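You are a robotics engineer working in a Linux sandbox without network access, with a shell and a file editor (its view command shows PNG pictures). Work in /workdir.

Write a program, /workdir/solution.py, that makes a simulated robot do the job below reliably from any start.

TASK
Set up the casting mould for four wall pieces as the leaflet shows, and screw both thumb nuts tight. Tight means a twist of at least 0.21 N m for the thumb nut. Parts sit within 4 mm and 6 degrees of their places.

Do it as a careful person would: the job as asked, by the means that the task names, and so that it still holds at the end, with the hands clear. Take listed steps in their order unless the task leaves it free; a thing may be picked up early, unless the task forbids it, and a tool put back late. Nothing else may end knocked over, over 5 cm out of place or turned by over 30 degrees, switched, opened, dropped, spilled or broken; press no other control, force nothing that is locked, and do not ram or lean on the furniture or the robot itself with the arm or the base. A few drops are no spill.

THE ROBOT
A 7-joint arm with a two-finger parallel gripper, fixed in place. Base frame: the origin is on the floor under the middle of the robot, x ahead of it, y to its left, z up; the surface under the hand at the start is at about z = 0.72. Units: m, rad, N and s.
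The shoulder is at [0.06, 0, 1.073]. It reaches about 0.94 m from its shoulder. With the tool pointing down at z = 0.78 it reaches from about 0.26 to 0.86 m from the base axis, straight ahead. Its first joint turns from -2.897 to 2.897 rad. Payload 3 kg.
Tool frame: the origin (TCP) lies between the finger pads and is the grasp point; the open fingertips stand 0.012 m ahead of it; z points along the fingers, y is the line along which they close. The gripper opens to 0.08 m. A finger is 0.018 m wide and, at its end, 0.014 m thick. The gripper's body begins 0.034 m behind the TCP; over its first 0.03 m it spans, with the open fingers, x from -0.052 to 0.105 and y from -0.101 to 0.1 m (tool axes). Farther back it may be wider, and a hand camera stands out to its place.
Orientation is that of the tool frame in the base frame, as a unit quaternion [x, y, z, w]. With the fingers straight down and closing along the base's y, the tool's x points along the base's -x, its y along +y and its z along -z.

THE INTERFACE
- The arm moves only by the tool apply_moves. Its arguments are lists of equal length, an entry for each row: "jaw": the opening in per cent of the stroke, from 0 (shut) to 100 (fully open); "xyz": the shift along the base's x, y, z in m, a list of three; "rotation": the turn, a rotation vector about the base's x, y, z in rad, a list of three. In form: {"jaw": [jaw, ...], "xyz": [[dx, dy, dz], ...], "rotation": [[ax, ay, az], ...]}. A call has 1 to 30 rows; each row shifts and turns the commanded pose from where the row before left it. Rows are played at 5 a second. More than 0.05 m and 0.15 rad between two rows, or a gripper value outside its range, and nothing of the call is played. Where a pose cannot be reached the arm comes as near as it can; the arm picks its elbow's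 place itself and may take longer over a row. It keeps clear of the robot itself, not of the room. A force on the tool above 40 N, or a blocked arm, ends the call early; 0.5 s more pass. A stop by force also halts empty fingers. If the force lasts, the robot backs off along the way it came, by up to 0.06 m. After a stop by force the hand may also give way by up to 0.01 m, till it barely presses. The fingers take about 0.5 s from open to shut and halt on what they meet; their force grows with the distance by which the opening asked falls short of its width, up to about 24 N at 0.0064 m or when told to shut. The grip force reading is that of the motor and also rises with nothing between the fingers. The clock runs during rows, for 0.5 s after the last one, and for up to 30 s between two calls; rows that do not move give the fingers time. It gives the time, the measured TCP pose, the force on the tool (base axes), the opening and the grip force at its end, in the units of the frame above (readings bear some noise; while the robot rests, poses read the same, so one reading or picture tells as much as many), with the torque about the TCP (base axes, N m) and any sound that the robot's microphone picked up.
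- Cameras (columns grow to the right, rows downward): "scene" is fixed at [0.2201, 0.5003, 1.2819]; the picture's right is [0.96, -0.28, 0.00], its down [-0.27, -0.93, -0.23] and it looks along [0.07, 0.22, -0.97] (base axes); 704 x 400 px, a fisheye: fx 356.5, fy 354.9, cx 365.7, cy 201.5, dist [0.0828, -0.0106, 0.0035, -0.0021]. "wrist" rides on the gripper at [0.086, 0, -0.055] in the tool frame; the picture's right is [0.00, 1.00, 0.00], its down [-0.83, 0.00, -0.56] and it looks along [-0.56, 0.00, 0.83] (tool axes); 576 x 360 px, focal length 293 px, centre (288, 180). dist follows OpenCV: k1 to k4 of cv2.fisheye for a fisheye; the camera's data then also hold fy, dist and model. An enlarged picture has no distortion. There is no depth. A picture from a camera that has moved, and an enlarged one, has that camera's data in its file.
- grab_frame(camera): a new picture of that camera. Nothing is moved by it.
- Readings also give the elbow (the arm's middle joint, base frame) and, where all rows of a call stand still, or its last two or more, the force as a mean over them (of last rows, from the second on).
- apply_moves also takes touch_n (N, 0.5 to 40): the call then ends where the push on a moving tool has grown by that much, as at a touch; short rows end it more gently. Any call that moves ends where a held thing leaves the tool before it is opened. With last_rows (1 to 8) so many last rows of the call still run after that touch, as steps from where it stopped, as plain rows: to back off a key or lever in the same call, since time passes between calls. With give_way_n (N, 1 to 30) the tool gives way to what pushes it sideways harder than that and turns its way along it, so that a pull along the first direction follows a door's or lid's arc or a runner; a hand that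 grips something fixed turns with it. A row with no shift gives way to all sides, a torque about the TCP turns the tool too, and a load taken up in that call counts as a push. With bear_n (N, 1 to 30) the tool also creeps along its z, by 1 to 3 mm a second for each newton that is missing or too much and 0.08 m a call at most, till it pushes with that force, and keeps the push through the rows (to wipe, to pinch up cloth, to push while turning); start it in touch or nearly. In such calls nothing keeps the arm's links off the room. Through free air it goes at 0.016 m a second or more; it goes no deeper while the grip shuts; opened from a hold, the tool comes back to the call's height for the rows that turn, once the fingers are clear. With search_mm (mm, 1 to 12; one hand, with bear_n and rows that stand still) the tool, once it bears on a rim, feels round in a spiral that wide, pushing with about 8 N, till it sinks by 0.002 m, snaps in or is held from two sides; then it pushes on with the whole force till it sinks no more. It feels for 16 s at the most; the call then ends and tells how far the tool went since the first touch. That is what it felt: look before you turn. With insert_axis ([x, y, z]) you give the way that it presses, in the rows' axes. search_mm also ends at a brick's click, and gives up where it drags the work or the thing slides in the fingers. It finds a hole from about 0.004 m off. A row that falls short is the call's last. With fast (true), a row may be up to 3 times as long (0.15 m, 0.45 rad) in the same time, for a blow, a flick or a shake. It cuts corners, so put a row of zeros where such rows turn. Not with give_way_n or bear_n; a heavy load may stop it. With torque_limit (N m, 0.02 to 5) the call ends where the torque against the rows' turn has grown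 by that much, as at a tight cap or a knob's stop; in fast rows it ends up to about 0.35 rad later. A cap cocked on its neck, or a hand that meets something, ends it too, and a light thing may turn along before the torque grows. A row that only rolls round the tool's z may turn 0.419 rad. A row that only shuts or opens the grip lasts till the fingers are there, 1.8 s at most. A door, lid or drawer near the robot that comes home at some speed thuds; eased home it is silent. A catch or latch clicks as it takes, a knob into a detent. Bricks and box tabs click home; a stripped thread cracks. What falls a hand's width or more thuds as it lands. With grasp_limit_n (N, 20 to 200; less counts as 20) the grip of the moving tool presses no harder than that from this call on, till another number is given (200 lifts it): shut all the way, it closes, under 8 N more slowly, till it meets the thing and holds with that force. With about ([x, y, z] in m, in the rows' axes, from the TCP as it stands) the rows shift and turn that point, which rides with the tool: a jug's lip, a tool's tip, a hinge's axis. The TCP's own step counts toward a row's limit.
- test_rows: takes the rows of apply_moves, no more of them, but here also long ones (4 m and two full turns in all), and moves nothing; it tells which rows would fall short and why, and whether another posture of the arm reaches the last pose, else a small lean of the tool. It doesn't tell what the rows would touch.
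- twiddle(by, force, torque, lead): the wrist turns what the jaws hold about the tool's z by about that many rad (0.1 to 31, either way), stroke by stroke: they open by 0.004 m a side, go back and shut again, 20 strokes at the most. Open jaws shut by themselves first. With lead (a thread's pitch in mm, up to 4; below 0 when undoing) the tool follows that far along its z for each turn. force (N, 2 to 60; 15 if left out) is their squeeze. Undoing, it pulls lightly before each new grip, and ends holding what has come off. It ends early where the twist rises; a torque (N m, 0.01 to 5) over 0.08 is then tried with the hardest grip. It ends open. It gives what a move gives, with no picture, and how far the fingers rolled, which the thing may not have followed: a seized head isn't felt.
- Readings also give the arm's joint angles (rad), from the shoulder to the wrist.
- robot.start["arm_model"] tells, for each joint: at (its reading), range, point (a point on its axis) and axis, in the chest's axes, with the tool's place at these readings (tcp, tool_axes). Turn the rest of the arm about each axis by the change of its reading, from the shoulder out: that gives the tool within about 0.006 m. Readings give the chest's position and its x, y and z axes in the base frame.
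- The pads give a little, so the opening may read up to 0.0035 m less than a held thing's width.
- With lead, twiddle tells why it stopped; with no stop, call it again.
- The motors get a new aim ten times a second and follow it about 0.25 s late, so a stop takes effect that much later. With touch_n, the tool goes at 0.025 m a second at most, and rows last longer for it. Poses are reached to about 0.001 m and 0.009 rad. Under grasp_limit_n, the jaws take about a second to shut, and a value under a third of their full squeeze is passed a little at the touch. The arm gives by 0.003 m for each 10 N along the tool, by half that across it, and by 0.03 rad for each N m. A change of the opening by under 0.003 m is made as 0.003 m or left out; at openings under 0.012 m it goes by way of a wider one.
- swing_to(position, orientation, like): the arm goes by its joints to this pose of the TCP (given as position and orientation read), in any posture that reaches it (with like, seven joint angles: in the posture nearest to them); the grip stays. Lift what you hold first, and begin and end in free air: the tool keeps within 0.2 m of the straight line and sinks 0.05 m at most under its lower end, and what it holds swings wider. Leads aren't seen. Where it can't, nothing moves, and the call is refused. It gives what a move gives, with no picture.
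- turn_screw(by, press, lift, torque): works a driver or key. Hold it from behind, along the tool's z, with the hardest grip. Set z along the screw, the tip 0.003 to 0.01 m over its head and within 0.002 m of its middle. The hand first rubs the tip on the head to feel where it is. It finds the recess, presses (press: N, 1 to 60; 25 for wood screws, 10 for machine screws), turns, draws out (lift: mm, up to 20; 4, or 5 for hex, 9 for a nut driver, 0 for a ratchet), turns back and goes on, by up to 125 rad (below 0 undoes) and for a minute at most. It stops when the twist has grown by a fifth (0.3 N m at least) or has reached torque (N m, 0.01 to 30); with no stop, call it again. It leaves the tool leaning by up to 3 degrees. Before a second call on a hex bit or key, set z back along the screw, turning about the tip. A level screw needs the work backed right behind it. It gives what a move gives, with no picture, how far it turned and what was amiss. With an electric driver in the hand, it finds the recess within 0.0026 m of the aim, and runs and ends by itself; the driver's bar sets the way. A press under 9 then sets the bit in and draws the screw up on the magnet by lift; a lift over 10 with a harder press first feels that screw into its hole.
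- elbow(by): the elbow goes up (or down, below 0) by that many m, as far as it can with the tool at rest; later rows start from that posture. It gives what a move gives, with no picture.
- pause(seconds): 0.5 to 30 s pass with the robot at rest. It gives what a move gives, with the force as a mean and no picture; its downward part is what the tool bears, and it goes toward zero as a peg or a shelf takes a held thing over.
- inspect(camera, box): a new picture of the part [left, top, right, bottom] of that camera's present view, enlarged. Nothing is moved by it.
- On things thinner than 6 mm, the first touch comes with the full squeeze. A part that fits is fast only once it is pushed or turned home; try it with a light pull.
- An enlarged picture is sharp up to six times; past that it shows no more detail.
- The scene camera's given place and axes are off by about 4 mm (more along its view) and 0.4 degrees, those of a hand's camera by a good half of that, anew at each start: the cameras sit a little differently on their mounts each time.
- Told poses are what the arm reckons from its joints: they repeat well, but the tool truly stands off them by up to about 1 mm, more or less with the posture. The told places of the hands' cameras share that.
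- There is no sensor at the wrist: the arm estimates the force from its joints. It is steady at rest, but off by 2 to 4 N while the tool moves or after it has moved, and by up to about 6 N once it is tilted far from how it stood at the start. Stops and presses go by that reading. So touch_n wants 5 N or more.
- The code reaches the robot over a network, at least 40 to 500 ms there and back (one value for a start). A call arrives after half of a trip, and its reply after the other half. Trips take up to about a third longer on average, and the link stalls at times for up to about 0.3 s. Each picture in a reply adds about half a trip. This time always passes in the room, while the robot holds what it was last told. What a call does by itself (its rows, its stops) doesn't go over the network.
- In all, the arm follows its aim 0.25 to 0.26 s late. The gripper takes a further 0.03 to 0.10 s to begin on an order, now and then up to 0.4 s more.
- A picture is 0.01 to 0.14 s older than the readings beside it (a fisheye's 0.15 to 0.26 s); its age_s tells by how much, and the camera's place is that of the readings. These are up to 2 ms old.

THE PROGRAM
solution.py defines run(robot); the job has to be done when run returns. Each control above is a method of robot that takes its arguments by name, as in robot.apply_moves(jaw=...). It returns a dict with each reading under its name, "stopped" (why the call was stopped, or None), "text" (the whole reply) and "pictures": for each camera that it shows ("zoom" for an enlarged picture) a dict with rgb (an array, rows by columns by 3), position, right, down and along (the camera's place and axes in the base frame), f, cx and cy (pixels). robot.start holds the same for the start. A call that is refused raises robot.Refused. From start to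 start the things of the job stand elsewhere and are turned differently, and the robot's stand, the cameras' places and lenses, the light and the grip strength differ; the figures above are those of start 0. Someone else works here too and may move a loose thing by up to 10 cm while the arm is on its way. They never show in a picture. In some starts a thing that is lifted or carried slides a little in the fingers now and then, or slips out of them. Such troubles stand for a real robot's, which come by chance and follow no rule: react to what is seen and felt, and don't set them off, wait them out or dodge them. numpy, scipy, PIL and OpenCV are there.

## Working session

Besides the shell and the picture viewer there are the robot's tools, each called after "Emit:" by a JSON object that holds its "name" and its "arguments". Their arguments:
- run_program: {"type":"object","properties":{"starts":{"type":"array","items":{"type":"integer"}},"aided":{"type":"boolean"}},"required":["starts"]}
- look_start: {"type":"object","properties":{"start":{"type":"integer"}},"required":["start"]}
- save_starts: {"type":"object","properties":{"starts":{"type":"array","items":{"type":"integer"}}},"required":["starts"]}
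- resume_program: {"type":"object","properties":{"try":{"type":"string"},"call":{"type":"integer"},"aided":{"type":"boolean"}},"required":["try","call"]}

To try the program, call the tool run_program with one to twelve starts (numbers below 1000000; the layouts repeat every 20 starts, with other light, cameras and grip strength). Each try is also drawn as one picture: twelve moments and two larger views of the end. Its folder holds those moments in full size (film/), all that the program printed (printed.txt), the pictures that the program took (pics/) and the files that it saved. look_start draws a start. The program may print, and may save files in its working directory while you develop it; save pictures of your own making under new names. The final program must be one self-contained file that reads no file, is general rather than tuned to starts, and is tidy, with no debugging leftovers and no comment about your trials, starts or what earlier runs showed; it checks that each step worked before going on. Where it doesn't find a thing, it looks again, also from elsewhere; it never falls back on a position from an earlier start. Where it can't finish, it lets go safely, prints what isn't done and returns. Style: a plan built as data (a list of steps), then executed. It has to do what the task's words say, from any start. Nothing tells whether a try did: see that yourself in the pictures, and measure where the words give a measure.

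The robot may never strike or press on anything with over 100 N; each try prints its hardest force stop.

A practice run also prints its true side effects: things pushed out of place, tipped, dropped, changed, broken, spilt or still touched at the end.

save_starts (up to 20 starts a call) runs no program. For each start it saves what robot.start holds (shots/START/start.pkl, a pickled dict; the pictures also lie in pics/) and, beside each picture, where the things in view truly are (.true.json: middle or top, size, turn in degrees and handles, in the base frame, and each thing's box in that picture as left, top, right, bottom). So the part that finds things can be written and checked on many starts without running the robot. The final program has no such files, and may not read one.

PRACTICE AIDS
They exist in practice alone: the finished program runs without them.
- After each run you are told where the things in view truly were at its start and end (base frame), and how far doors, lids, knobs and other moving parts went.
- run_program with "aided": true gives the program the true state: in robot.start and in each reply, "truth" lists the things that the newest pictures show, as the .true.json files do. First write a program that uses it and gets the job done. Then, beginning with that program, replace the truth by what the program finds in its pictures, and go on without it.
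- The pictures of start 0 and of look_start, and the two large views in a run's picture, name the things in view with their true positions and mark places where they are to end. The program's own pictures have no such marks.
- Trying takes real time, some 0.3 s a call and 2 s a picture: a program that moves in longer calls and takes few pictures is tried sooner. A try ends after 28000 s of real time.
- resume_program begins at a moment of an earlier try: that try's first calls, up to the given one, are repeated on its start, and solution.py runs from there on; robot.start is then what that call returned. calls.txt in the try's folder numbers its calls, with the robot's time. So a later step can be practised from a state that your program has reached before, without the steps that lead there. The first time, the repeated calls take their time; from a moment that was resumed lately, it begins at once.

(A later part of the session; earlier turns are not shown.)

View /workdir/pics/all_scene0.png

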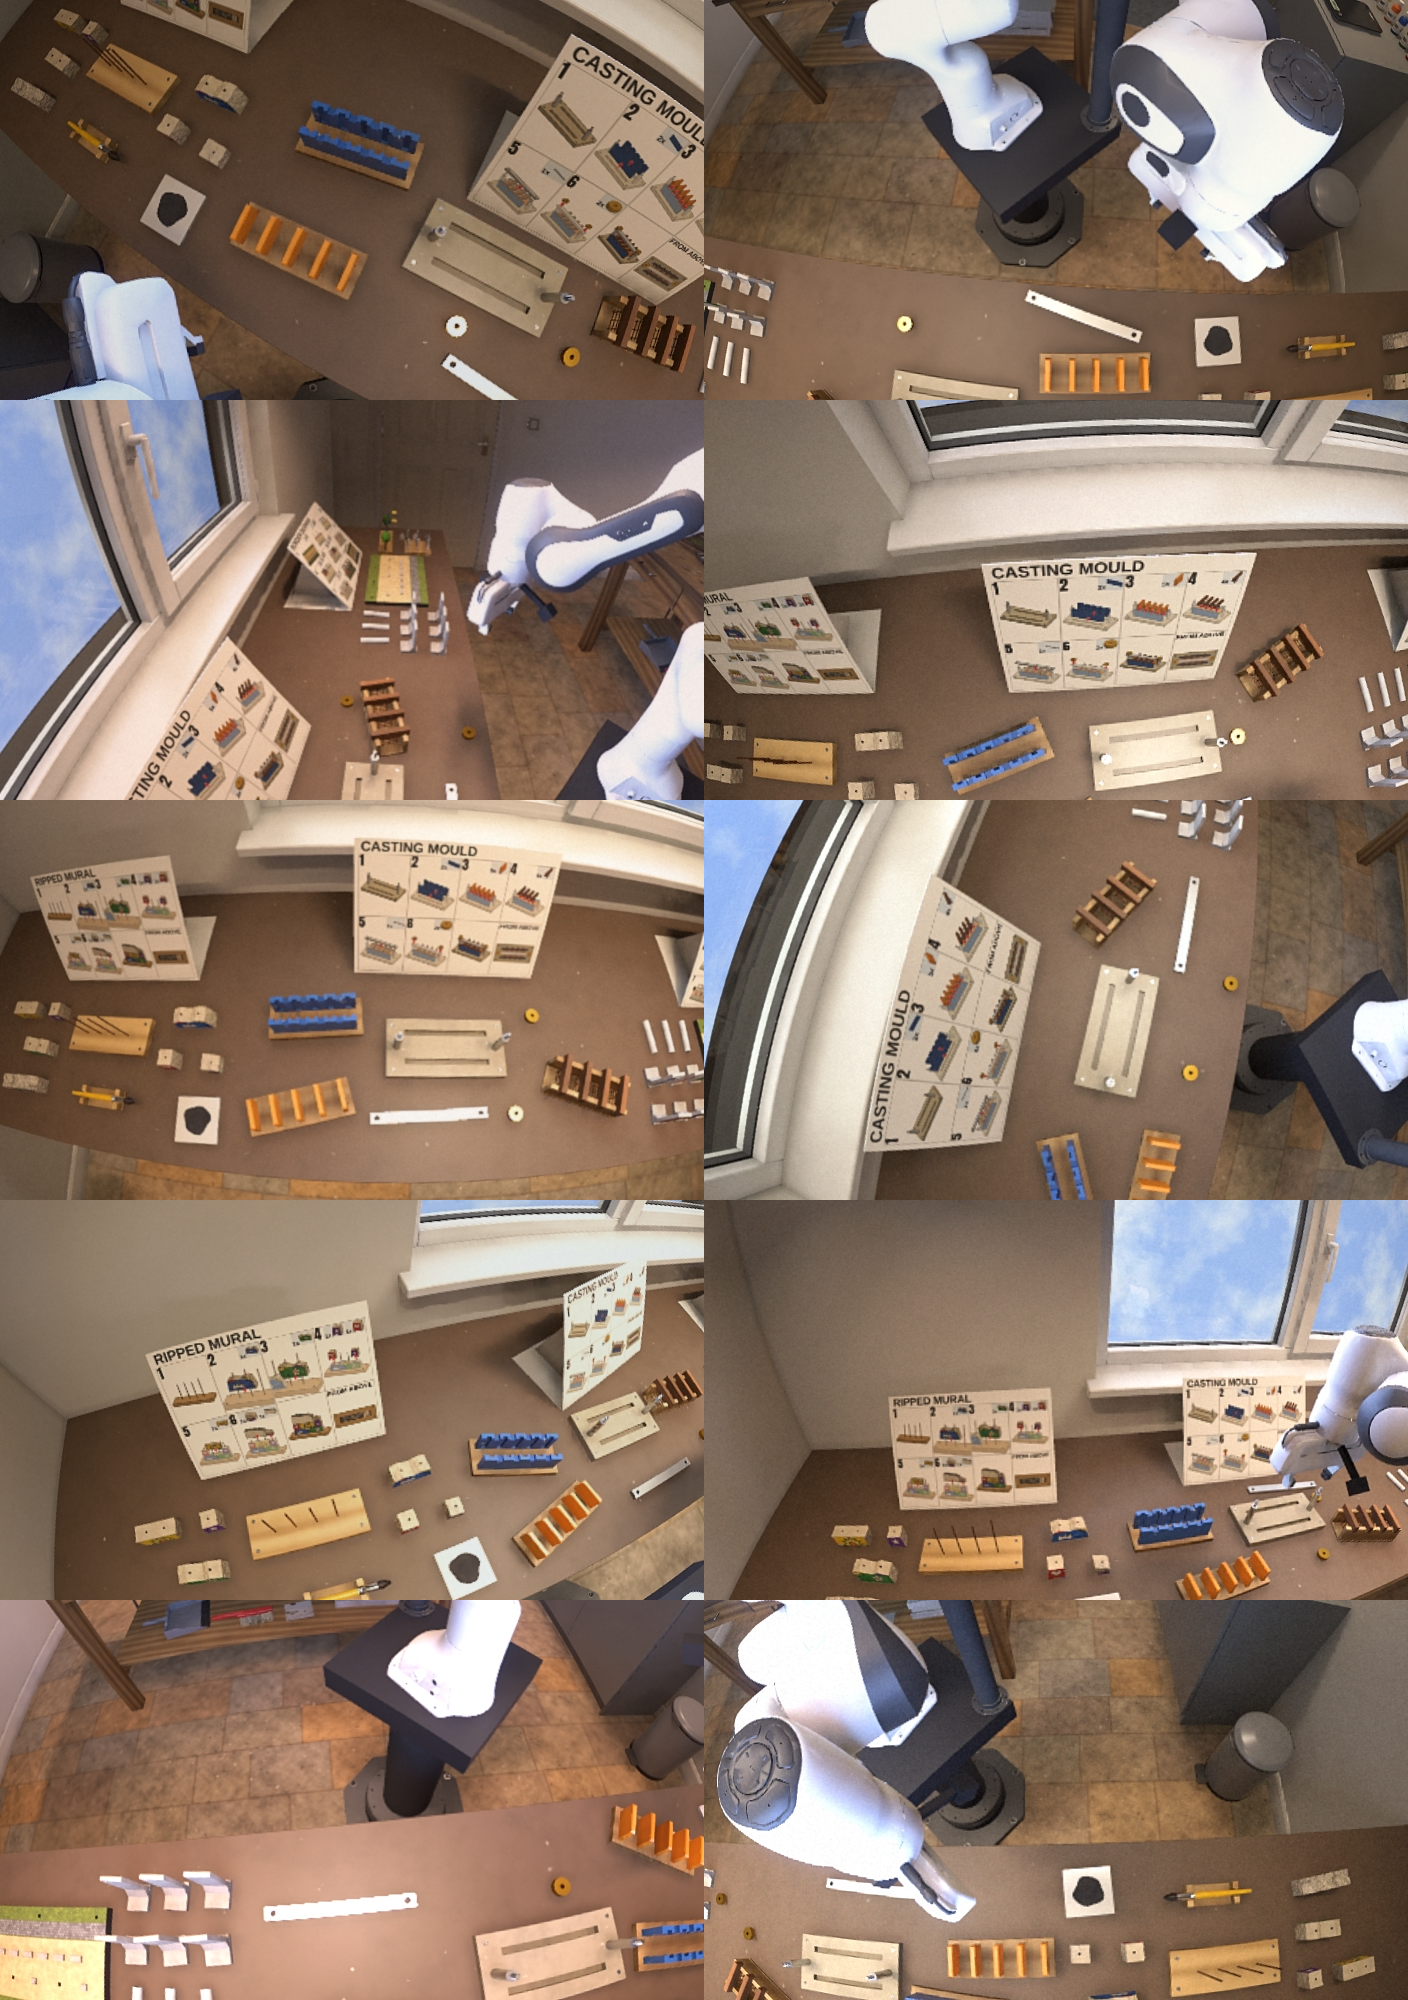

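View /workdir/pics/all_scene1.png

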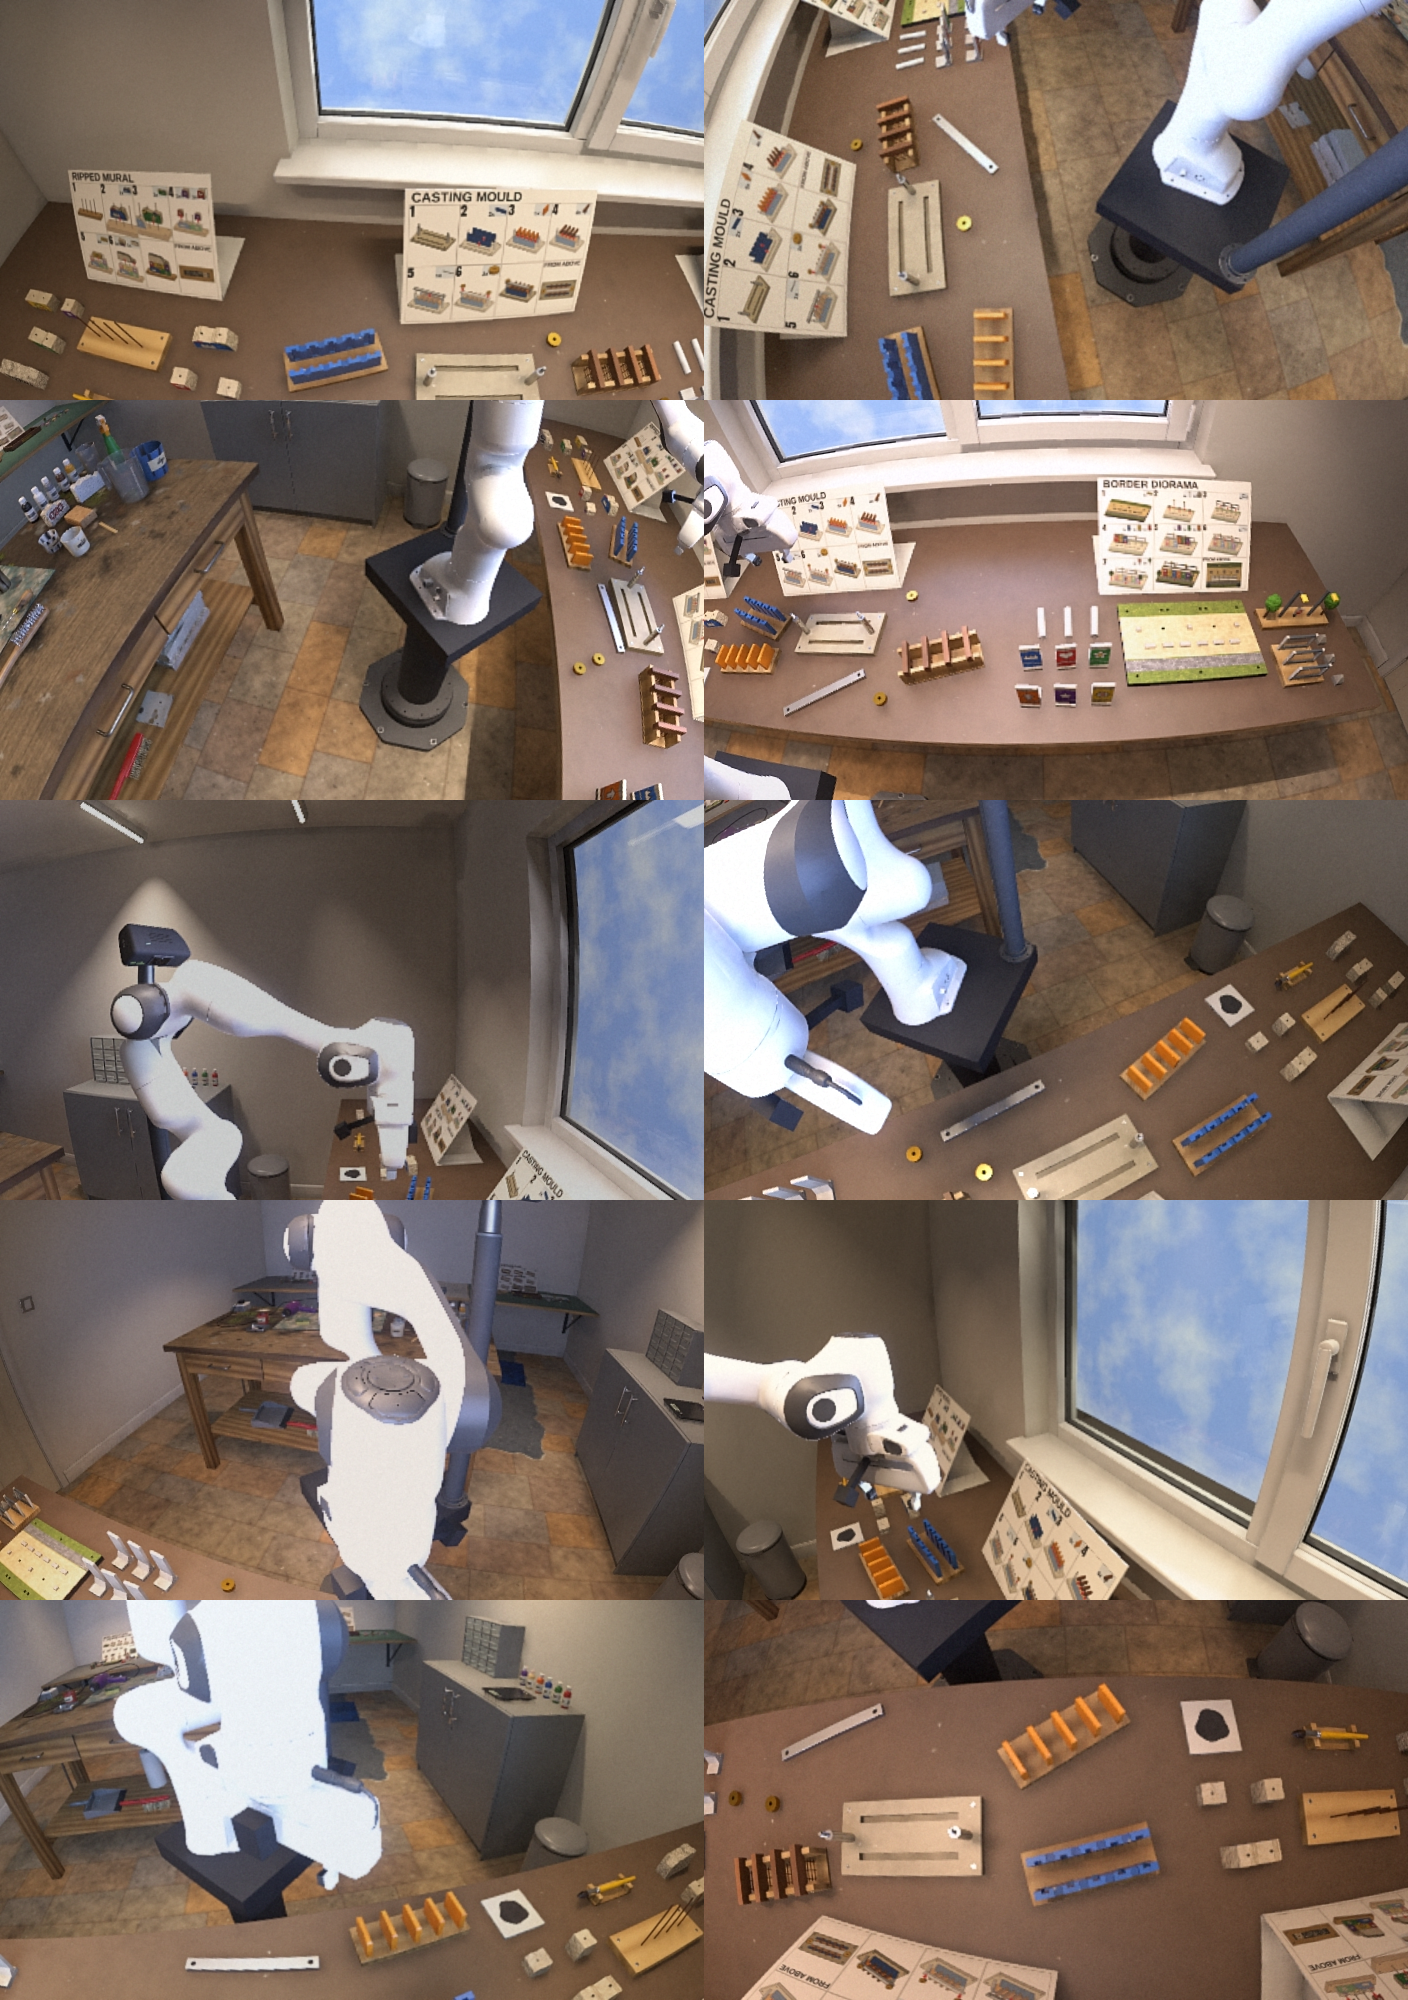

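```bash
cd /workdir; cat > solution.py <<'EOF'
from PIL import Image
def run(robot):
    for i,b in enumerate([(270,150,420,235),(400,145,560,235),(280,210,430,295),(400,205,550,295),(240,310,360,400),(380,300,540,400),(520,215,630,310)]):
        r=robot.inspect(camera="scene",box=list(b))
        print({k:(v if k!='rgb' else v.shape) for k,v in r['pictures']['zoom'].items()})
    print(r['text'])
EOF
python3 - <<'EOF'
import pickle,json,numpy as np
for i in range(20):
    d=pickle.load(open(f'shots/{i}/start.pkl','rb'))
    print(i,d['position'],d['orientation'],d['joint angles'],d['chest position'], d['pictures']['wrist']['f'], d['pictures']['wrist']['rgb'].shape, np.round(d['pictures']['wrist']['position']-d['position'],4), d['pictures']['wrist']['along'])
    T={}
    for c in ['scene','wrist']:
        for t in json.load(open(f'shots/{i}/pics/000_{c}.true.json'))['things']:
            T[(t['name'],tuple(t.get('centre',t.get('top',[]))))]=t
    for k,t in sorted(T.items()):
        if t['name'] in('mould side','clamp bar','thumb nut','plate holder','wire cage') or 'base' in t['name'] or 'rack' in t['name'] or 'holder' in t['name']: print('    ',k,t['yaw'],t['size'])
EOF
```

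```text
0 [0.0666, 0.4371, 1.0067] [0.0, 1.0, 0.0, 0.0] [1.169, -0.264, 0.384, 2.519, 0.127, 0.873, 1.457] [0.0001, -0.0, 1.0729] 292.6 (360, 576, 3) [-0.086  -0.0003  0.055 ] [ 5.619e-01  8.000e-04 -8.273e-01]
     ('clamp bar', (0.374, 0.259, 0.726)) -53.0 [0.236, 0.022, 0.012]
     ('mould side', (0.256, 0.699, 0.756)) -37.0 [0.176, 0.012, 0.062]
     ('mould side', (0.285, 0.738, 0.756)) 143.0 [0.176, 0.012, 0.062]
     ('plate holder', (0.13, 0.581, 0.727)) -40.0 [0.21, 0.076, 0.015]
     ('thumb nut', (0.333, 0.398, 0.728)) 161.0 [0.031, 0.031, 0.016]
     ('thumb nut', (0.503, 0.281, 0.728)) 119.0 [0.031, 0.031, 0.016]
     ('wire cage', (0.598, 0.309, 0.758)) -42.0 [0.012, 0.084, 0.059]
     ('wire cage', (0.633, 0.277, 0.758)) -42.0 [0.012, 0.084, 0.059]
     ('wire cage', (0.669, 0.245, 0.758)) -42.0 [0.012, 0.084, 0.059]
     ('wire cage', (0.705, 0.212, 0.758)) -42.0 [0.012, 0.084, 0.059]
1 [0.0117, 0.4935, 1.0067] [0.0, 1.0, 0.0, 0.0] [1.136, -0.086, 0.529, 2.334, 0.056, 0.883, 1.628] [0.0001, 0.0, 1.0731] 292.6 (360, 576, 3) [-0.0856 -0.0001  0.055 ] [ 0.5624 -0.0014 -0.8269]
     ('clamp bar', (0.166, 0.486, 0.726)) -62.0 [0.236, 0.022, 0.012]
     ('mould side', (0.281, 0.67, 0.756)) -35.0 [0.176, 0.012, 0.062]
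     ('mould side', (0.308, 0.71, 0.756)) 145.0 [0.176, 0.012, 0.062]
     ('plate holder', (0.221, 0.583, 0.727)) -41.0 [0.21, 0.076, 0.015]
     ('thumb nut', (0.456, 0.272, 0.728)) 93.0 [0.031, 0.031, 0.016]
     ('thumb nut', (0.85, 0.27, 0.728)) -25.0 [0.031, 0.031, 0.016]
     ('wire cage', (0.692, 0.439, 0.758)) -73.0 [0.012, 0.084, 0.059]
     ('wire cage', (0.706, 0.393, 0.758)) -73.0 [0.012, 0.084, 0.059]
     ('wire cage', (0.72, 0.347, 0.758)) -73.0 [0.012, 0.084, 0.059]
     ('wire cage', (0.734, 0.301, 0.758)) -73.0 [0.012, 0.084, 0.059]
2 [0.4601, 0.0822, 1.0121] [0.0, 1.0, 0.0, 0.0] [0.187, -0.344, 0.014, 2.601, 0.007, 0.885, 0.197] [-0.0, -0.0001, 1.073] 292.6 (360, 576, 3) [-0.0855 -0.0005  0.0551] [ 5.612e-01  1.000e-04 -8.277e-01]
     ('cage holder', (0.579, 0.281, 0.746)) -30.0 [0.19, 0.074, 0.052]
     ('clamp bar', (0.271, 0.371, 0.726)) 137.0 [0.236, 0.022, 0.012]
     ('mould side', (0.26, 0.703, 0.756)) -40.0 [0.176, 0.012, 0.062]
     ('mould side', (0.291, 0.74, 0.756)) 140.0 [0.176, 0.012, 0.062]
     ('thumb nut', (0.412, 0.159, 0.728)) -71.0 [0.031, 0.031, 0.016]
     ('thumb nut', (0.678, 0.311, 0.728)) -137.0 [0.031, 0.031, 0.016]
     ('wire cage', (0.517, 0.317, 0.758)) -30.0 [0.012, 0.084, 0.059]
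     ('wire cage', (0.559, 0.293, 0.758)) -30.0 [0.012, 0.084, 0.059]
     ('wire cage', (0.6, 0.269, 0.758)) -30.0 [0.012, 0.084, 0.059]
     ('wire cage', (0.642, 0.244, 0.758)) -30.0 [0.012, 0.084, 0.059]
3 [0.4019, 0.1503, 1.0356] [0.0, 1.0, 0.0, 0.0] [0.386, -0.497, 0.028, 2.665, 0.016, 0.976, 0.401] [0.0, 0.0, 1.073] 292.6 (360, 576, 3) [-0.0855  0.0005  0.0553] [ 0.563   0.0018 -0.8265]
     ('clamp bar', (0.246, 0.349, 0.726)) 141.0 [0.236, 0.022, 0.012]
     ('mould side', (0.092, 0.706, 0.756)) -26.0 [0.176, 0.012, 0.062]
     ('mould side', (0.113, 0.749, 0.756)) 154.0 [0.176, 0.012, 0.062]
     ('thumb nut', (0.183, 0.296, 0.728)) -155.0 [0.031, 0.031, 0.016]
     ('thumb nut', (0.426, 0.38, 0.728)) -77.0 [0.031, 0.031, 0.016]
     ('wire cage', (0.545, 0.411, 0.758)) -20.0 [0.012, 0.084, 0.059]
     ('wire cage', (0.59, 0.394, 0.758)) -20.0 [0.012, 0.084, 0.059]
     ('wire cage', (0.635, 0.378, 0.758)) -20.0 [0.012, 0.084, 0.059]
     ('wire cage', (0.68, 0.361, 0.758)) -20.0 [0.012, 0.084, 0.059]
4 [0.0083, 0.3851, 1.1004] [0.0, 1.0, 0.001, 0.0] [1.152, -0.586, 0.485, 2.498, 0.283, 1.189, 1.459] [0.0001, -0.0, 1.0729] 292.6 (360, 576, 3) [-0.0856  0.      0.0549] [ 0.5617  0.0013 -0.8274]
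     ('clamp bar', (0.355, 0.466, 0.726)) -42.0 [0.236, 0.022, 0.012]
     ('mould side', (0.313, 0.757, 0.756)) -40.0 [0.176, 0.012, 0.062]
     ('mould side', (0.344, 0.794, 0.756)) 140.0 [0.176, 0.012, 0.062]
     ('thumb nut', (0.481, 0.341, 0.728)) -100.0 [0.031, 0.031, 0.016]
     ('thumb nut', (0.68, 0.447, 0.728)) -86.0 [0.031, 0.031, 0.016]
     ('wire cage', (0.601, 0.319, 0.758)) -66.0 [0.012, 0.084, 0.059]
     ('wire cage', (0.621, 0.275, 0.758)) -66.0 [0.012, 0.084, 0.059]
     ('wire cage', (0.641, 0.231, 0.758)) -66.0 [0.012, 0.084, 0.059]
     ('wire cage', (0.66, 0.187, 0.758)) -66.0 [0.012, 0.084, 0.059]
5 [-0.0554, 0.4794, 1.0845] [0.0, 1.0, 0.0, 0.0] [0.794, -0.304, 0.946, 2.222, 0.274, 1.115, 1.595] [0.0002, 0.0, 1.0729] 292.6 (360, 576, 3) [-0.0854  0.      0.0549] [ 5.632e-01 -6.000e-04 -8.263e-01]
     ('clamp bar', (0.526, 0.273, 0.726)) 134.0 [0.236, 0.022, 0.012]
     ('mould side', (0.191, 0.764, 0.756)) -19.0 [0.176, 0.012, 0.062]
     ('mould side', (0.207, 0.809, 0.756)) 161.0 [0.176, 0.012, 0.062]
     ('plate holder', (0.111, 0.645, 0.727)) -44.0 [0.21, 0.076, 0.015]
     ('thumb nut', (0.257, 0.459, 0.728)) -95.0 [0.031, 0.031, 0.016]
     ('thumb nut', (0.362, 0.274, 0.728)) 153.0 [0.031, 0.031, 0.016]
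     ('wire cage', (0.618, 0.466, 0.758)) -74.0 [0.012, 0.084, 0.059]
     ('wire cage', (0.631, 0.42, 0.758)) -74.0 [0.012, 0.084, 0.059]
     ('wire cage', (0.645, 0.374, 0.758)) -74.0 [0.012, 0.084, 0.059]
     ('wire cage', (0.658, 0.328, 0.758)) -74.0 [0.012, 0.084, 0.059]
6 [0.3687, -0.3159, 1.0219] [0.0, 1.0, 0.0, 0.001] [-0.768, -0.257, -0.03, 2.489, -0.007, 0.908, -0.792] [-0.0001, -0.0001, 1.0731] 292.6 (360, 576, 3) [-0.0859  0.0004  0.0548] [ 5.652e-01  6.000e-04 -8.250e-01]
     ('cage holder', (0.584, -0.311, 0.746)) -93.0 [0.19, 0.074, 0.052]
     ('clamp bar', (0.398, -0.114, 0.726)) -88.0 [0.236, 0.022, 0.012]
     ('mould side', (0.56, 0.263, 0.756)) -108.0 [0.176, 0.012, 0.062]
     ('mould side', (0.606, 0.249, 0.756)) 72.0 [0.176, 0.012, 0.062]
     ('thumb nut', (0.412, -0.415, 0.728)) 5.0 [0.031, 0.031, 0.016]
     ('thumb nut', (0.441, -0.357, 0.728)) 45.0 [0.031, 0.031, 0.016]
     ('wire cage', (0.58, -0.383, 0.758)) -93.0 [0.012, 0.084, 0.059]
     ('wire cage', (0.583, -0.335, 0.758)) -93.0 [0.012, 0.084, 0.059]
     ('wire cage', (0.586, -0.287, 0.758)) -93.0 [0.012, 0.084, 0.059]
     ('wire cage', (0.588, -0.239, 0.758)) -93.0 [0.012, 0.084, 0.059]
7 [0.3958, 0.1774, 1.0275] [0.0, 1.0, 0.0, 0.0] [0.449, -0.464, 0.037, 2.662, 0.021, 0.946, 0.469] [0.0001, 0.0003, 1.0731] 292.6 (360, 576, 3) [-0.0859 -0.0001  0.0548] [ 5.609e-01  5.000e-04 -8.279e-01]
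     ('clamp bar', (0.623, -0.044, 0.726)) -96.0 [0.236, 0.022, 0.012]
     ('mould side', (0.515, 0.346, 0.756)) -90.0 [0.176, 0.012, 0.062]
     ('mould side', (0.563, 0.346, 0.756)) 90.0 [0.176, 0.012, 0.062]
     ('plate holder', (0.377, 0.269, 0.727)) -83.0 [0.21, 0.076, 0.015]
     ('side holder', (0.539, 0.346, 0.727)) -90.0 [0.2, 0.084, 0.015]
     ('thumb nut', (0.382, -0.023, 0.728)) -148.0 [0.031, 0.031, 0.016]
     ('thumb nut', (0.56, -0.127, 0.728)) -9.0 [0.031, 0.031, 0.016]
     ('wire cage', (0.395, -0.274, 0.758)) -107.0 [0.012, 0.084, 0.059]
     ('wire cage', (0.409, -0.228, 0.758)) -107.0 [0.012, 0.084, 0.059]
     ('wire cage', (0.423, -0.182, 0.758)) -107.0 [0.012, 0.084, 0.059]
     ('wire cage', (0.437, -0.136, 0.758)) -107.0 [0.012, 0.084, 0.059]
8 [0.4134, -0.1032, 1.0418] [-0.001, 1.0, -0.001, 0.001] [-0.262, -0.527, -0.023, 2.67, -0.014, 0.997, -0.274] [0.0001, 0.0001, 1.073] 292.6 (360, 576, 3) [-0.0858 -0.0002  0.0549] [ 0.5638  0.001  -0.8259]
     ('clamp bar', (0.146, -0.475, 0.726)) 45.0 [0.236, 0.022, 0.012]
     ('mould side', (0.668, -0.159, 0.756)) -146.0 [0.176, 0.012, 0.062]
     ('mould side', (0.694, -0.199, 0.756)) 34.0 [0.176, 0.012, 0.062]
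     ('plate holder', (0.555, -0.028, 0.727)) -164.0 [0.21, 0.076, 0.015]
     ('side holder', (0.681, -0.179, 0.727)) -146.0 [0.2, 0.084, 0.015]
     ('thumb nut', (0.175, -0.698, 0.728)) 85.0 [0.031, 0.031, 0.016]
     ('thumb nut', (0.416, -0.23, 0.728)) -96.0 [0.031, 0.031, 0.016]
     ('wire cage', (0.262, -0.63, 0.758)) -145.0 [0.012, 0.084, 0.059]
     ('wire cage', (0.301, -0.602, 0.758)) -145.0 [0.012, 0.084, 0.059]
     ('wire cage', (0.341, -0.575, 0.758)) -145.0 [0.012, 0.084, 0.059]
     ('wire cage', (0.38, -0.547, 0.758)) -145.0 [0.012, 0.084, 0.059]
9 [0.1339, 0.4629, 1.0085] [0.0, 1.0, 0.0, 0.0] [1.34, -0.155, 0.072, 2.421, 0.014, 0.876, 1.403] [0.0, -0.0, 1.0731] 292.6 (360, 576, 3) [-0.0857 -0.0001  0.0548] [ 5.627e-01 -7.000e-04 -8.267e-01]
     ('clamp bar', (0.327, 0.305, 0.726)) 131.0 [0.236, 0.022, 0.012]
     ('mould side', (0.339, 0.608, 0.756)) -50.0 [0.176, 0.012, 0.062]
     ('mould side', (0.376, 0.639, 0.756)) 130.0 [0.176, 0.012, 0.062]
     ('plate holder', (0.214, 0.606, 0.727)) -43.0 [0.21, 0.076, 0.015]
     ('thumb nut', (0.675, 0.145, 0.728)) -50.0 [0.031, 0.031, 0.016]
     ('thumb nut', (0.712, 0.001, 0.728)) 3.0 [0.031, 0.031, 0.016]
     ('wire cage', (0.706, 0.358, 0.758)) -73.0 [0.012, 0.084, 0.059]
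     ('wire cage', (0.72, 0.312, 0.758)) -73.0 [0.012, 0.084, 0.059]
     ('wire cage', (0.734, 0.266, 0.758)) -73.0 [0.012, 0.084, 0.059]
     ('wire cage', (0.747, 0.22, 0.758)) -73.0 [0.012, 0.084, 0.059]
10 [0.1541, 0.4716, 1.099] [0.001, 1.0, 0.0, 0.0] [1.368, -0.22, 0.005, 2.243, 0.002, 1.119, 1.374] [0.0002, 0.0001, 1.073] 292.6 (360, 576, 3) [-0.086   0.0002  0.0551] [ 0.5619 -0.0012 -0.8272]
     ('clamp bar', (0.517, 0.292, 0.726)) 176.0 [0.236, 0.022, 0.012]
     ('mould side', (0.327, 0.709, 0.756)) -26.0 [0.176, 0.012, 0.062]
     ('mould side', (0.348, 0.752, 0.756)) 154.0 [0.176, 0.012, 0.062]
     ('plate holder', (0.296, 0.539, 0.727)) -55.0 [0.21, 0.076, 0.015]
     ('thumb nut', (0.716, 0.438, 0.728)) -63.0 [0.031, 0.031, 0.016]
     ('thumb nut', (0.768, 0.136, 0.728)) 6.0 [0.031, 0.031, 0.016]
     ('wire cage', (0.692, 0.333, 0.758)) -45.0 [0.012, 0.084, 0.059]
     ('wire cage', (0.726, 0.299, 0.758)) -45.0 [0.012, 0.084, 0.059]
     ('wire cage', (0.76, 0.265, 0.758)) -45.0 [0.012, 0.084, 0.059]
     ('wire cage', (0.794, 0.231, 0.758)) -45.0 [0.012, 0.084, 0.059]
11 [0.3894, 0.1306, 1.05] [0.0, 1.0, 0.0, 0.0] [0.506, -0.59, -0.124, 2.691, -0.079, 1.038, 0.443] [0.0001, -0.0, 1.0729] 292.6 (360, 576, 3) [-0.0859  0.0003  0.0551] [ 0.5623 -0.0012 -0.827 ]
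     ('clamp bar', (0.514, 0.258, 0.726)) -9.0 [0.236, 0.022, 0.012]
     ('mould side', (0.239, 0.714, 0.756)) -37.0 [0.176, 0.012, 0.062]
     ('mould side', (0.268, 0.752, 0.756)) 143.0 [0.176, 0.012, 0.062]
     ('thumb nut', (0.372, 0.415, 0.728)) -177.0 [0.031, 0.031, 0.016]
     ('thumb nut', (0.76, 0.421, 0.728)) -26.0 [0.031, 0.031, 0.016]
     ('wire cage', (0.608, 0.377, 0.758)) -38.0 [0.012, 0.084, 0.059]
     ('wire cage', (0.645, 0.348, 0.758)) -38.0 [0.012, 0.084, 0.059]
     ('wire cage', (0.683, 0.318, 0.758)) -38.0 [0.012, 0.084, 0.059]
     ('wire cage', (0.721, 0.288, 0.758)) -38.0 [0.012, 0.084, 0.059]
12 [0.3591, 0.3885, 1.0263] [-0.001, 1.0, 0.0, 0.0] [0.902, -0.117, 0.012, 2.328, 0.002, 0.93, 0.913] [0.0, -0.0001, 1.073] 292.6 (360, 576, 3) [-0.0862 -0.0002  0.0541] [ 0.5608  0.0016 -0.8279]
     ('cage holder', (0.577, 0.221, 0.746)) -51.0 [0.19, 0.074, 0.052]
     ('clamp bar', (0.327, 0.353, 0.726)) -40.0 [0.236, 0.022, 0.012]
     ('mould side', (0.155, 0.675, 0.756)) -65.0 [0.176, 0.012, 0.062]
     ('mould side', (0.198, 0.696, 0.756)) 115.0 [0.176, 0.012, 0.062]
     ('thumb nut', (0.372, 0.127, 0.728)) 101.0 [0.031, 0.031, 0.016]
     ('thumb nut', (0.388, 0.194, 0.728)) 149.0 [0.031, 0.031, 0.016]
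     ('wire cage', (0.532, 0.277, 0.758)) -51.0 [0.012, 0.084, 0.059]
     ('wire cage', (0.562, 0.24, 0.758)) -51.0 [0.012, 0.084, 0.059]
     ('wire cage', (0.593, 0.202, 0.758)) -51.0 [0.012, 0.084, 0.059]
     ('wire cage', (0.623, 0.165, 0.758)) -51.0 [0.012, 0.084, 0.059]
13 [0.5248, -0.0285, 1.0164] [-0.001, 1.0, 0.0, 0.001] [0.017, -0.176, -0.079, 2.421, -0.019, 0.895, -0.049] [-0.0, -0.0, 1.0731] 292.6 (360, 576, 3) [-0.0857 -0.0004  0.0547] [ 5.629e-01 -8.000e-04 -8.265e-01]
     ('clamp bar', (0.35, -0.067, 0.726)) 120.0 [0.236, 0.022, 0.012]
     ('mould side', (0.545, 0.254, 0.756)) -107.0 [0.176, 0.012, 0.062]
     ('mould side', (0.591, 0.24, 0.756)) 73.0 [0.176, 0.012, 0.062]
     ('side holder', (0.568, 0.247, 0.727)) -107.0 [0.2, 0.084, 0.015]
     ('thumb nut', (0.342, -0.232, 0.728)) -25.0 [0.031, 0.031, 0.016]
     ('thumb nut', (0.642, -0.245, 0.728)) -78.0 [0.031, 0.031, 0.016]
     ('wire cage', (0.423, -0.299, 0.758)) -75.0 [0.012, 0.084, 0.059]
     ('wire cage', (0.435, -0.345, 0.758)) -75.0 [0.012, 0.084, 0.059]
     ('wire cage', (0.448, -0.391, 0.758)) -75.0 [0.012, 0.084, 0.059]
     ('wire cage', (0.46, -0.438, 0.758)) -75.0 [0.012, 0.084, 0.059]
14 [0.446, -0.0004, 1.0858] [0.0, 1.0, 0.0, 0.0] [-0.002, -0.511, 0.0, 2.541, 0.0, 1.114, -0.002] [-0.0, -0.0003, 1.0729] 292.6 (360, 576, 3) [-0.0857 -0.0001  0.055 ] [ 5.607e-01  6.000e-04 -8.279e-01]
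     ('cage holder', (0.458, -0.209, 0.746)) -100.0 [0.19, 0.074, 0.052]
     ('clamp bar', (0.346, 0.053, 0.726)) 125.0 [0.236, 0.022, 0.012]
     ('mould side', (0.542, 0.347, 0.756)) -105.0 [0.176, 0.012, 0.062]
     ('mould side', (0.588, 0.335, 0.756)) 75.0 [0.176, 0.012, 0.062]
     ('thumb nut', (0.352, -0.108, 0.728)) -130.0 [0.031, 0.031, 0.016]
     ('thumb nut', (0.579, -0.344, 0.728)) -68.0 [0.031, 0.031, 0.016]
     ('wire cage', (0.445, -0.28, 0.758)) -100.0 [0.012, 0.084, 0.059]
     ('wire cage', (0.453, -0.232, 0.758)) -100.0 [0.012, 0.084, 0.059]
     ('wire cage', (0.462, -0.185, 0.758)) -100.0 [0.012, 0.084, 0.059]
     ('wire cage', (0.47, -0.138, 0.758)) -100.0 [0.012, 0.084, 0.059]
15 [0.3797, 0.2215, 1.1017] [-0.001, 1.0, 0.0, 0.0] [0.595, -0.515, 0.01, 2.503, 0.005, 1.154, 0.6] [-0.0, -0.0001, 1.073] 292.6 (360, 576, 3) [-0.0857 -0.0006  0.0547] [ 5.626e-01 -2.000e-04 -8.267e-01]
     ('cage holder', (0.514, 0.267, 0.746)) -42.0 [0.19, 0.074, 0.052]
     ('clamp bar', (0.248, 0.287, 0.726)) 139.0 [0.236, 0.022, 0.012]
     ('mould side', (0.142, 0.734, 0.756)) -45.0 [0.176, 0.012, 0.062]
     ('mould side', (0.176, 0.768, 0.756)) 135.0 [0.176, 0.012, 0.062]
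     ('thumb nut', (0.371, 0.32, 0.728)) -20.0 [0.031, 0.031, 0.016]
     ('thumb nut', (0.392, 0.171, 0.728)) 18.0 [0.031, 0.031, 0.016]
     ('wire cage', (0.461, 0.315, 0.758)) -42.0 [0.012, 0.084, 0.059]
     ('wire cage', (0.496, 0.283, 0.758)) -42.0 [0.012, 0.084, 0.059]
     ('wire cage', (0.532, 0.25, 0.758)) -42.0 [0.012, 0.084, 0.059]
     ('wire cage', (0.568, 0.218, 0.758)) -42.0 [0.012, 0.084, 0.059]
16 [0.2705, 0.4701, 1.0523] [0.0, 1.0, 0.001, 0.0] [1.121, -0.077, 0.028, 2.21, 0.003, 1.007, 1.147] [0.0001, -0.0, 1.0729] 292.6 (360, 576, 3) [-0.0855 -0.0004  0.0551] [ 0.5625  0.0015 -0.8268]
     ('clamp bar', (0.303, 0.365, 0.726)) -53.0 [0.236, 0.022, 0.012]
     ('mould side', (0.15, 0.745, 0.756)) -40.0 [0.176, 0.012, 0.062]
     ('mould side', (0.181, 0.782, 0.756)) 140.0 [0.176, 0.012, 0.062]
     ('plate holder', (0.056, 0.556, 0.727)) -37.0 [0.21, 0.076, 0.015]
     ('thumb nut', (0.449, 0.129, 0.728)) 75.0 [0.031, 0.031, 0.016]
     ('thumb nut', (0.5, 0.525, 0.728)) -45.0 [0.031, 0.031, 0.016]
     ('wire cage', (0.572, 0.419, 0.758)) -48.0 [0.012, 0.084, 0.059]
     ('wire cage', (0.604, 0.383, 0.758)) -48.0 [0.012, 0.084, 0.059]
     ('wire cage', (0.636, 0.347, 0.758)) -48.0 [0.012, 0.084, 0.059]
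     ('wire cage', (0.668, 0.311, 0.758)) -48.0 [0.012, 0.084, 0.059]
17 [0.4543, -0.2621, 1.0846] [-0.001, 1.0, 0.0, -0.001] [0.278, -0.339, -0.801, 2.285, -0.269, 1.114, -0.377] [-0.0001, 0.0001, 1.0729] 292.6 (360, 576, 3) [-0.0856  0.0001  0.055 ] [ 0.5617  0.0009 -0.8274]
     ('clamp bar', (0.252, -0.209, 0.726)) 40.0 [0.236, 0.022, 0.012]
     ('mould side', (0.63, -0.152, 0.756)) -126.0 [0.176, 0.012, 0.062]
     ('mould side', (0.669, -0.18, 0.756)) 54.0 [0.176, 0.012, 0.062]
     ('side holder', (0.65, -0.166, 0.727)) -126.0 [0.2, 0.084, 0.015]
     ('thumb nut', (0.08, -0.541, 0.728)) 40.0 [0.031, 0.031, 0.016]
     ('thumb nut', (0.158, -0.491, 0.728)) -9.0 [0.031, 0.031, 0.016]
     ('wire cage', (0.17, -0.648, 0.758)) -124.0 [0.012, 0.084, 0.059]
     ('wire cage', (0.197, -0.608, 0.758)) -124.0 [0.012, 0.084, 0.059]
     ('wire cage', (0.224, -0.569, 0.758)) -124.0 [0.012, 0.084, 0.059]
     ('wire cage', (0.251, -0.529, 0.758)) -124.0 [0.012, 0.084, 0.059]
18 [0.2069, 0.4341, 1.0115] [0.0, 1.0, 0.001, 0.001] [1.23, -0.192, 0.014, 2.45, 0.002, 0.88, 1.243] [0.0001, 0.0001, 1.0729] 292.6 (360, 576, 3) [-0.0859  0.      0.0549] [ 0.5639  0.002  -0.8259]
     ('clamp bar', (0.248, 0.321, 0.726)) -52.0 [0.236, 0.022, 0.012]
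     ('mould side', (0.197, 0.605, 0.756)) -38.0 [0.176, 0.012, 0.062]
     ('mould side', (0.227, 0.643, 0.756)) 142.0 [0.176, 0.012, 0.062]
     ('plate holder', (0.034, 0.514, 0.727)) -39.0 [0.21, 0.076, 0.015]
     ('side holder', (0.212, 0.624, 0.727)) -38.0 [0.2, 0.084, 0.015]
     ('thumb nut', (0.431, 0.25, 0.728)) -140.0 [0.031, 0.031, 0.016]
     ('thumb nut', (0.713, 0.153, 0.728)) 162.0 [0.031, 0.031, 0.016]
     ('wire cage', (0.519, 0.291, 0.758)) -42.0 [0.012, 0.084, 0.059]
     ('wire cage', (0.555, 0.259, 0.758)) -42.0 [0.012, 0.084, 0.059]
     ('wire cage', (0.59, 0.227, 0.758)) -42.0 [0.012, 0.084, 0.059]
     ('wire cage', (0.626, 0.195, 0.758)) -42.0 [0.012, 0.084, 0.059]
19 [0.0178, 0.421, 1.0535] [0.0, 1.0, 0.001, 0.0] [1.033, -0.435, 0.604, 2.489, 0.281, 1.033, 1.445] [0.0001, -0.0, 1.073] 292.6 (360, 576, 3) [-0.0858 -0.0004  0.0549] [ 5.613e-01  3.000e-04 -8.275e-01]
     ('clamp bar', (0.363, 0.163, 0.726)) -28.0 [0.236, 0.022, 0.012]
     ('mould side', (0.191, 0.652, 0.756)) -33.0 [0.176, 0.012, 0.062]
     ('mould side', (0.218, 0.692, 0.756)) 147.0 [0.176, 0.012, 0.062]
     ('plate holder', (0.081, 0.504, 0.727)) -15.0 [0.21, 0.076, 0.015]
     ('thumb nut', (0.543, 0.167, 0.728)) -180.0 [0.031, 0.031, 0.016]
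     ('thumb nut', (0.615, 0.073, 0.728)) -19.0 [0.031, 0.031, 0.016]
     ('wire cage', (0.546, 0.338, 0.758)) -35.0 [0.012, 0.084, 0.059]
     ('wire cage', (0.586, 0.31, 0.758)) -35.0 [0.012, 0.084, 0.059]
     ('wire cage', (0.625, 0.283, 0.758)) -35.0 [0.012, 0.084, 0.059]
     ('wire cage', (0.664, 0.255, 0.758)) -35.0 [0.012, 0.084, 0.059]
```

Emit:
{"name": "run_program", "arguments": {"starts": [3]}}

```text
start 3: the program ran to its end; ended at 1 s after 7 calls; force stops 0; side effects: none; picture: runs/003_start3/film.png
truly, at the start (base frame, m): mould side middle [0.092, 0.706, 0.756], turned -26.0 degrees; mould side middle [0.113, 0.749, 0.756], turned 154.0 degrees; mould plate middle [-0.039, 0.555, 0.75], turned -14.0 degrees; mould plate middle [0.003, 0.544, 0.75], turned -14.0 degrees; mould plate middle [0.046, 0.534, 0.75], turned -14.0 degrees; mould plate middle [0.089, 0.524, 0.75], turned -14.0 degrees; mould plate middle [0.132, 0.513, 0.75], turned -14.0 degrees; wire cage middle [0.545, 0.411, 0.758], turned -20.0 degrees; wire cage middle [0.59, 0.394, 0.758], turned -20.0 degrees; wire cage middle [0.635, 0.378, 0.758], turned -20.0 degrees; wire cage middle [0.68, 0.361, 0.758], turned -20.0 degrees; clamp bar middle [0.246, 0.349, 0.726], turned 141.0 degrees; thumb nut middle [0.183, 0.296, 0.728], turned -155.0 degrees; thumb nut middle [0.426, 0.38, 0.728], turned -77.0 degrees; orange wall segment middle [0.553, 0.016, 0.766], turned -49.0 degrees; blue wall segment middle [0.617, 0.079, 0.766], turned -41.0 degrees
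truly, at the end (base frame, m): mould side middle [0.092, 0.706, 0.756], turned -26.0 degrees; mould side middle [0.113, 0.749, 0.756], turned 154.0 degrees; mould plate middle [-0.039, 0.555, 0.75], turned -14.0 degrees; mould plate middle [0.003, 0.544, 0.75], turned -14.0 degrees; mould plate middle [0.046, 0.534, 0.75], turned -14.0 degrees; mould plate middle [0.089, 0.524, 0.75], turned -14.0 degrees; mould plate middle [0.132, 0.513, 0.75], turned -14.0 degrees; wire cage middle [0.545, 0.411, 0.758], turned -20.0 degrees; wire cage middle [0.59, 0.394, 0.758], turned -20.0 degrees; wire cage middle [0.635, 0.378, 0.758], turned -20.0 degrees; wire cage middle [0.68, 0.361, 0.758], turned -20.0 degrees; clamp bar middle [0.246, 0.349, 0.726], turned 141.0 degrees; thumb nut middle [0.183, 0.296, 0.728], turned -155.0 degrees; thumb nut middle [0.426, 0.38, 0.728], turned -77.0 degrees; orange wall segment middle [0.553, 0.016, 0.766], turned -49.0 degrees; blue wall segment middle [0.617, 0.079, 0.766], turned -41.0 degrees
{'position': array([0.2203, 0.6503, 1.4419]), 'right': array([ 0.644 , -0.7651,  0.    ]), 'down': array([-0.7134, -0.6005, -0.3613]), 'along': array([ 0.2764,  0.2327, -0.9325]), 'f': 1641.4, 'cx': 450.9, 'cy': 394.8, 'age_s': 0.185, 'rgb': (704, 704, 3)}
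{'position': array([0.2203, 0.6503, 1.4419]), 'right': array([ 0.644 , -0.7651,  0.    ]), 'down': array([-0.7134, -0.6005, -0.3613]), 'along': array([ 0.2764,  0.2327, -0.9325]), 'f': 1414.5, 'cx': -136.6, 'cy': 402.1, 'age_s': 0.191, 'rgb': (704, 704, 3)}
{'position': array([0.2203, 0.6503, 1.4419]), 'right': array([ 0.644 , -0.7651,  0.    ]), 'down': array([-0.7134, -0.6005, -0.3613]), 'along': array([ 0.2764,  0.2327, -0.9325]), 'f': 1624.5, 'cx': 403.4, 'cy': 111.3, 'age_s': 0.211, 'rgb': (704, 704, 3)}
{'position': array([0.2203, 0.6503, 1.4419]), 'right': array([ 0.644 , -0.7651,  0.    ]), 'down': array([-0.7134, -0.6005, -0.3613]), 'along': array([ 0.2764,  0.2327, -0.9325]), 'f': 1500.7, 'cx': -145.0, 'cy': 128.3, 'age_s': 0.208, 'rgb': (704, 704, 3)}
{'position': array([0.2203, 0.6503, 1.4419]), 'right': array([ 0.644 , -0.7651,  0.    ]), 'down': array([-0.7134, -0.6005, -0.3613]), 'along': array([ 0.2764,  0.2327, -0.9325]), 'f': 1849.5, 'cx': 734.4, 'cy': -520.7, 'age_s': 0.204, 'rgb': (704, 704, 3)}
{'position': array([0.2203, 0.6503, 1.4419]), 'right': array([ 0.644 , -0.7651,  0.    ]), 'down': array([-0.7134, -0.6005, -0.3613]), 'along': array([ 0.2764,  0.2327, -0.9325]), 'f': 1329.8, 'cx': -54.8, 'cy': -270.4, 'age_s': 0.201, 'rgb': (704, 704, 3)}
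{'position': array([0.2203, 0.6503, 1.4419]), 'right': array([ 0.644 , -0.7651,  0.    ]), 'down': array([-0.7134, -0.6005, -0.3613]), 'along': array([ 0.2764,  0.2327, -0.9325]), 'f': 1612.8, 'cx': -733.0, 'cy': 23.6, 'age_s': 0.187, 'rgb': (704, 704, 3)}
4.52 times; it has an f, cx and cy of its own
```

```bash
cd /workdir; ls runs/003_start3 runs/003_start3/*; python3 -c "
from PIL import Image
import glob
f=sorted(glob.glob('runs/003_start3/pics/*zoom*.png'))
W=Image.new('RGB',(1408,1408))
for j in range(4): W.paste(Image.open(f[j]),((j%2)*704,(j//2)*704))
W.save('pics/leaf.png')
W=Image.new('RGB',(704*3,704))
for j in range(3): W.paste(Image.open(f[4+j]),(j*704,0))
W.save('pics/parts.png')
"
```

```text
runs/003_start3/calls.txt
runs/003_start3/film.png
runs/003_start3/printed.txt
runs/003_start3/solution.py

runs/003_start3:
calls.txt
film
film.png
pics
printed.txt
solution.py

runs/003_start3/film:
00_0s.png
01_0s.png
02_0s.png
03_0s.png
04_0s.png
05_0s.png
06_1s.png
07_1s.png
08_1s.png
09_1s.png
10_1s.png
11_1s.png

runs/003_start3/pics:
000_scene.json
000_scene.png
000_wrist.json
000_wrist.png
001_zoom.json
001_zoom.png
002_zoom.json
002_zoom.png
003_zoom.json
003_zoom.png
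004_zoom.json
004_zoom.png
005_zoom.json
005_zoom.png
006_zoom.json
006_zoom.png
007_zoom.json
007_zoom.png
```

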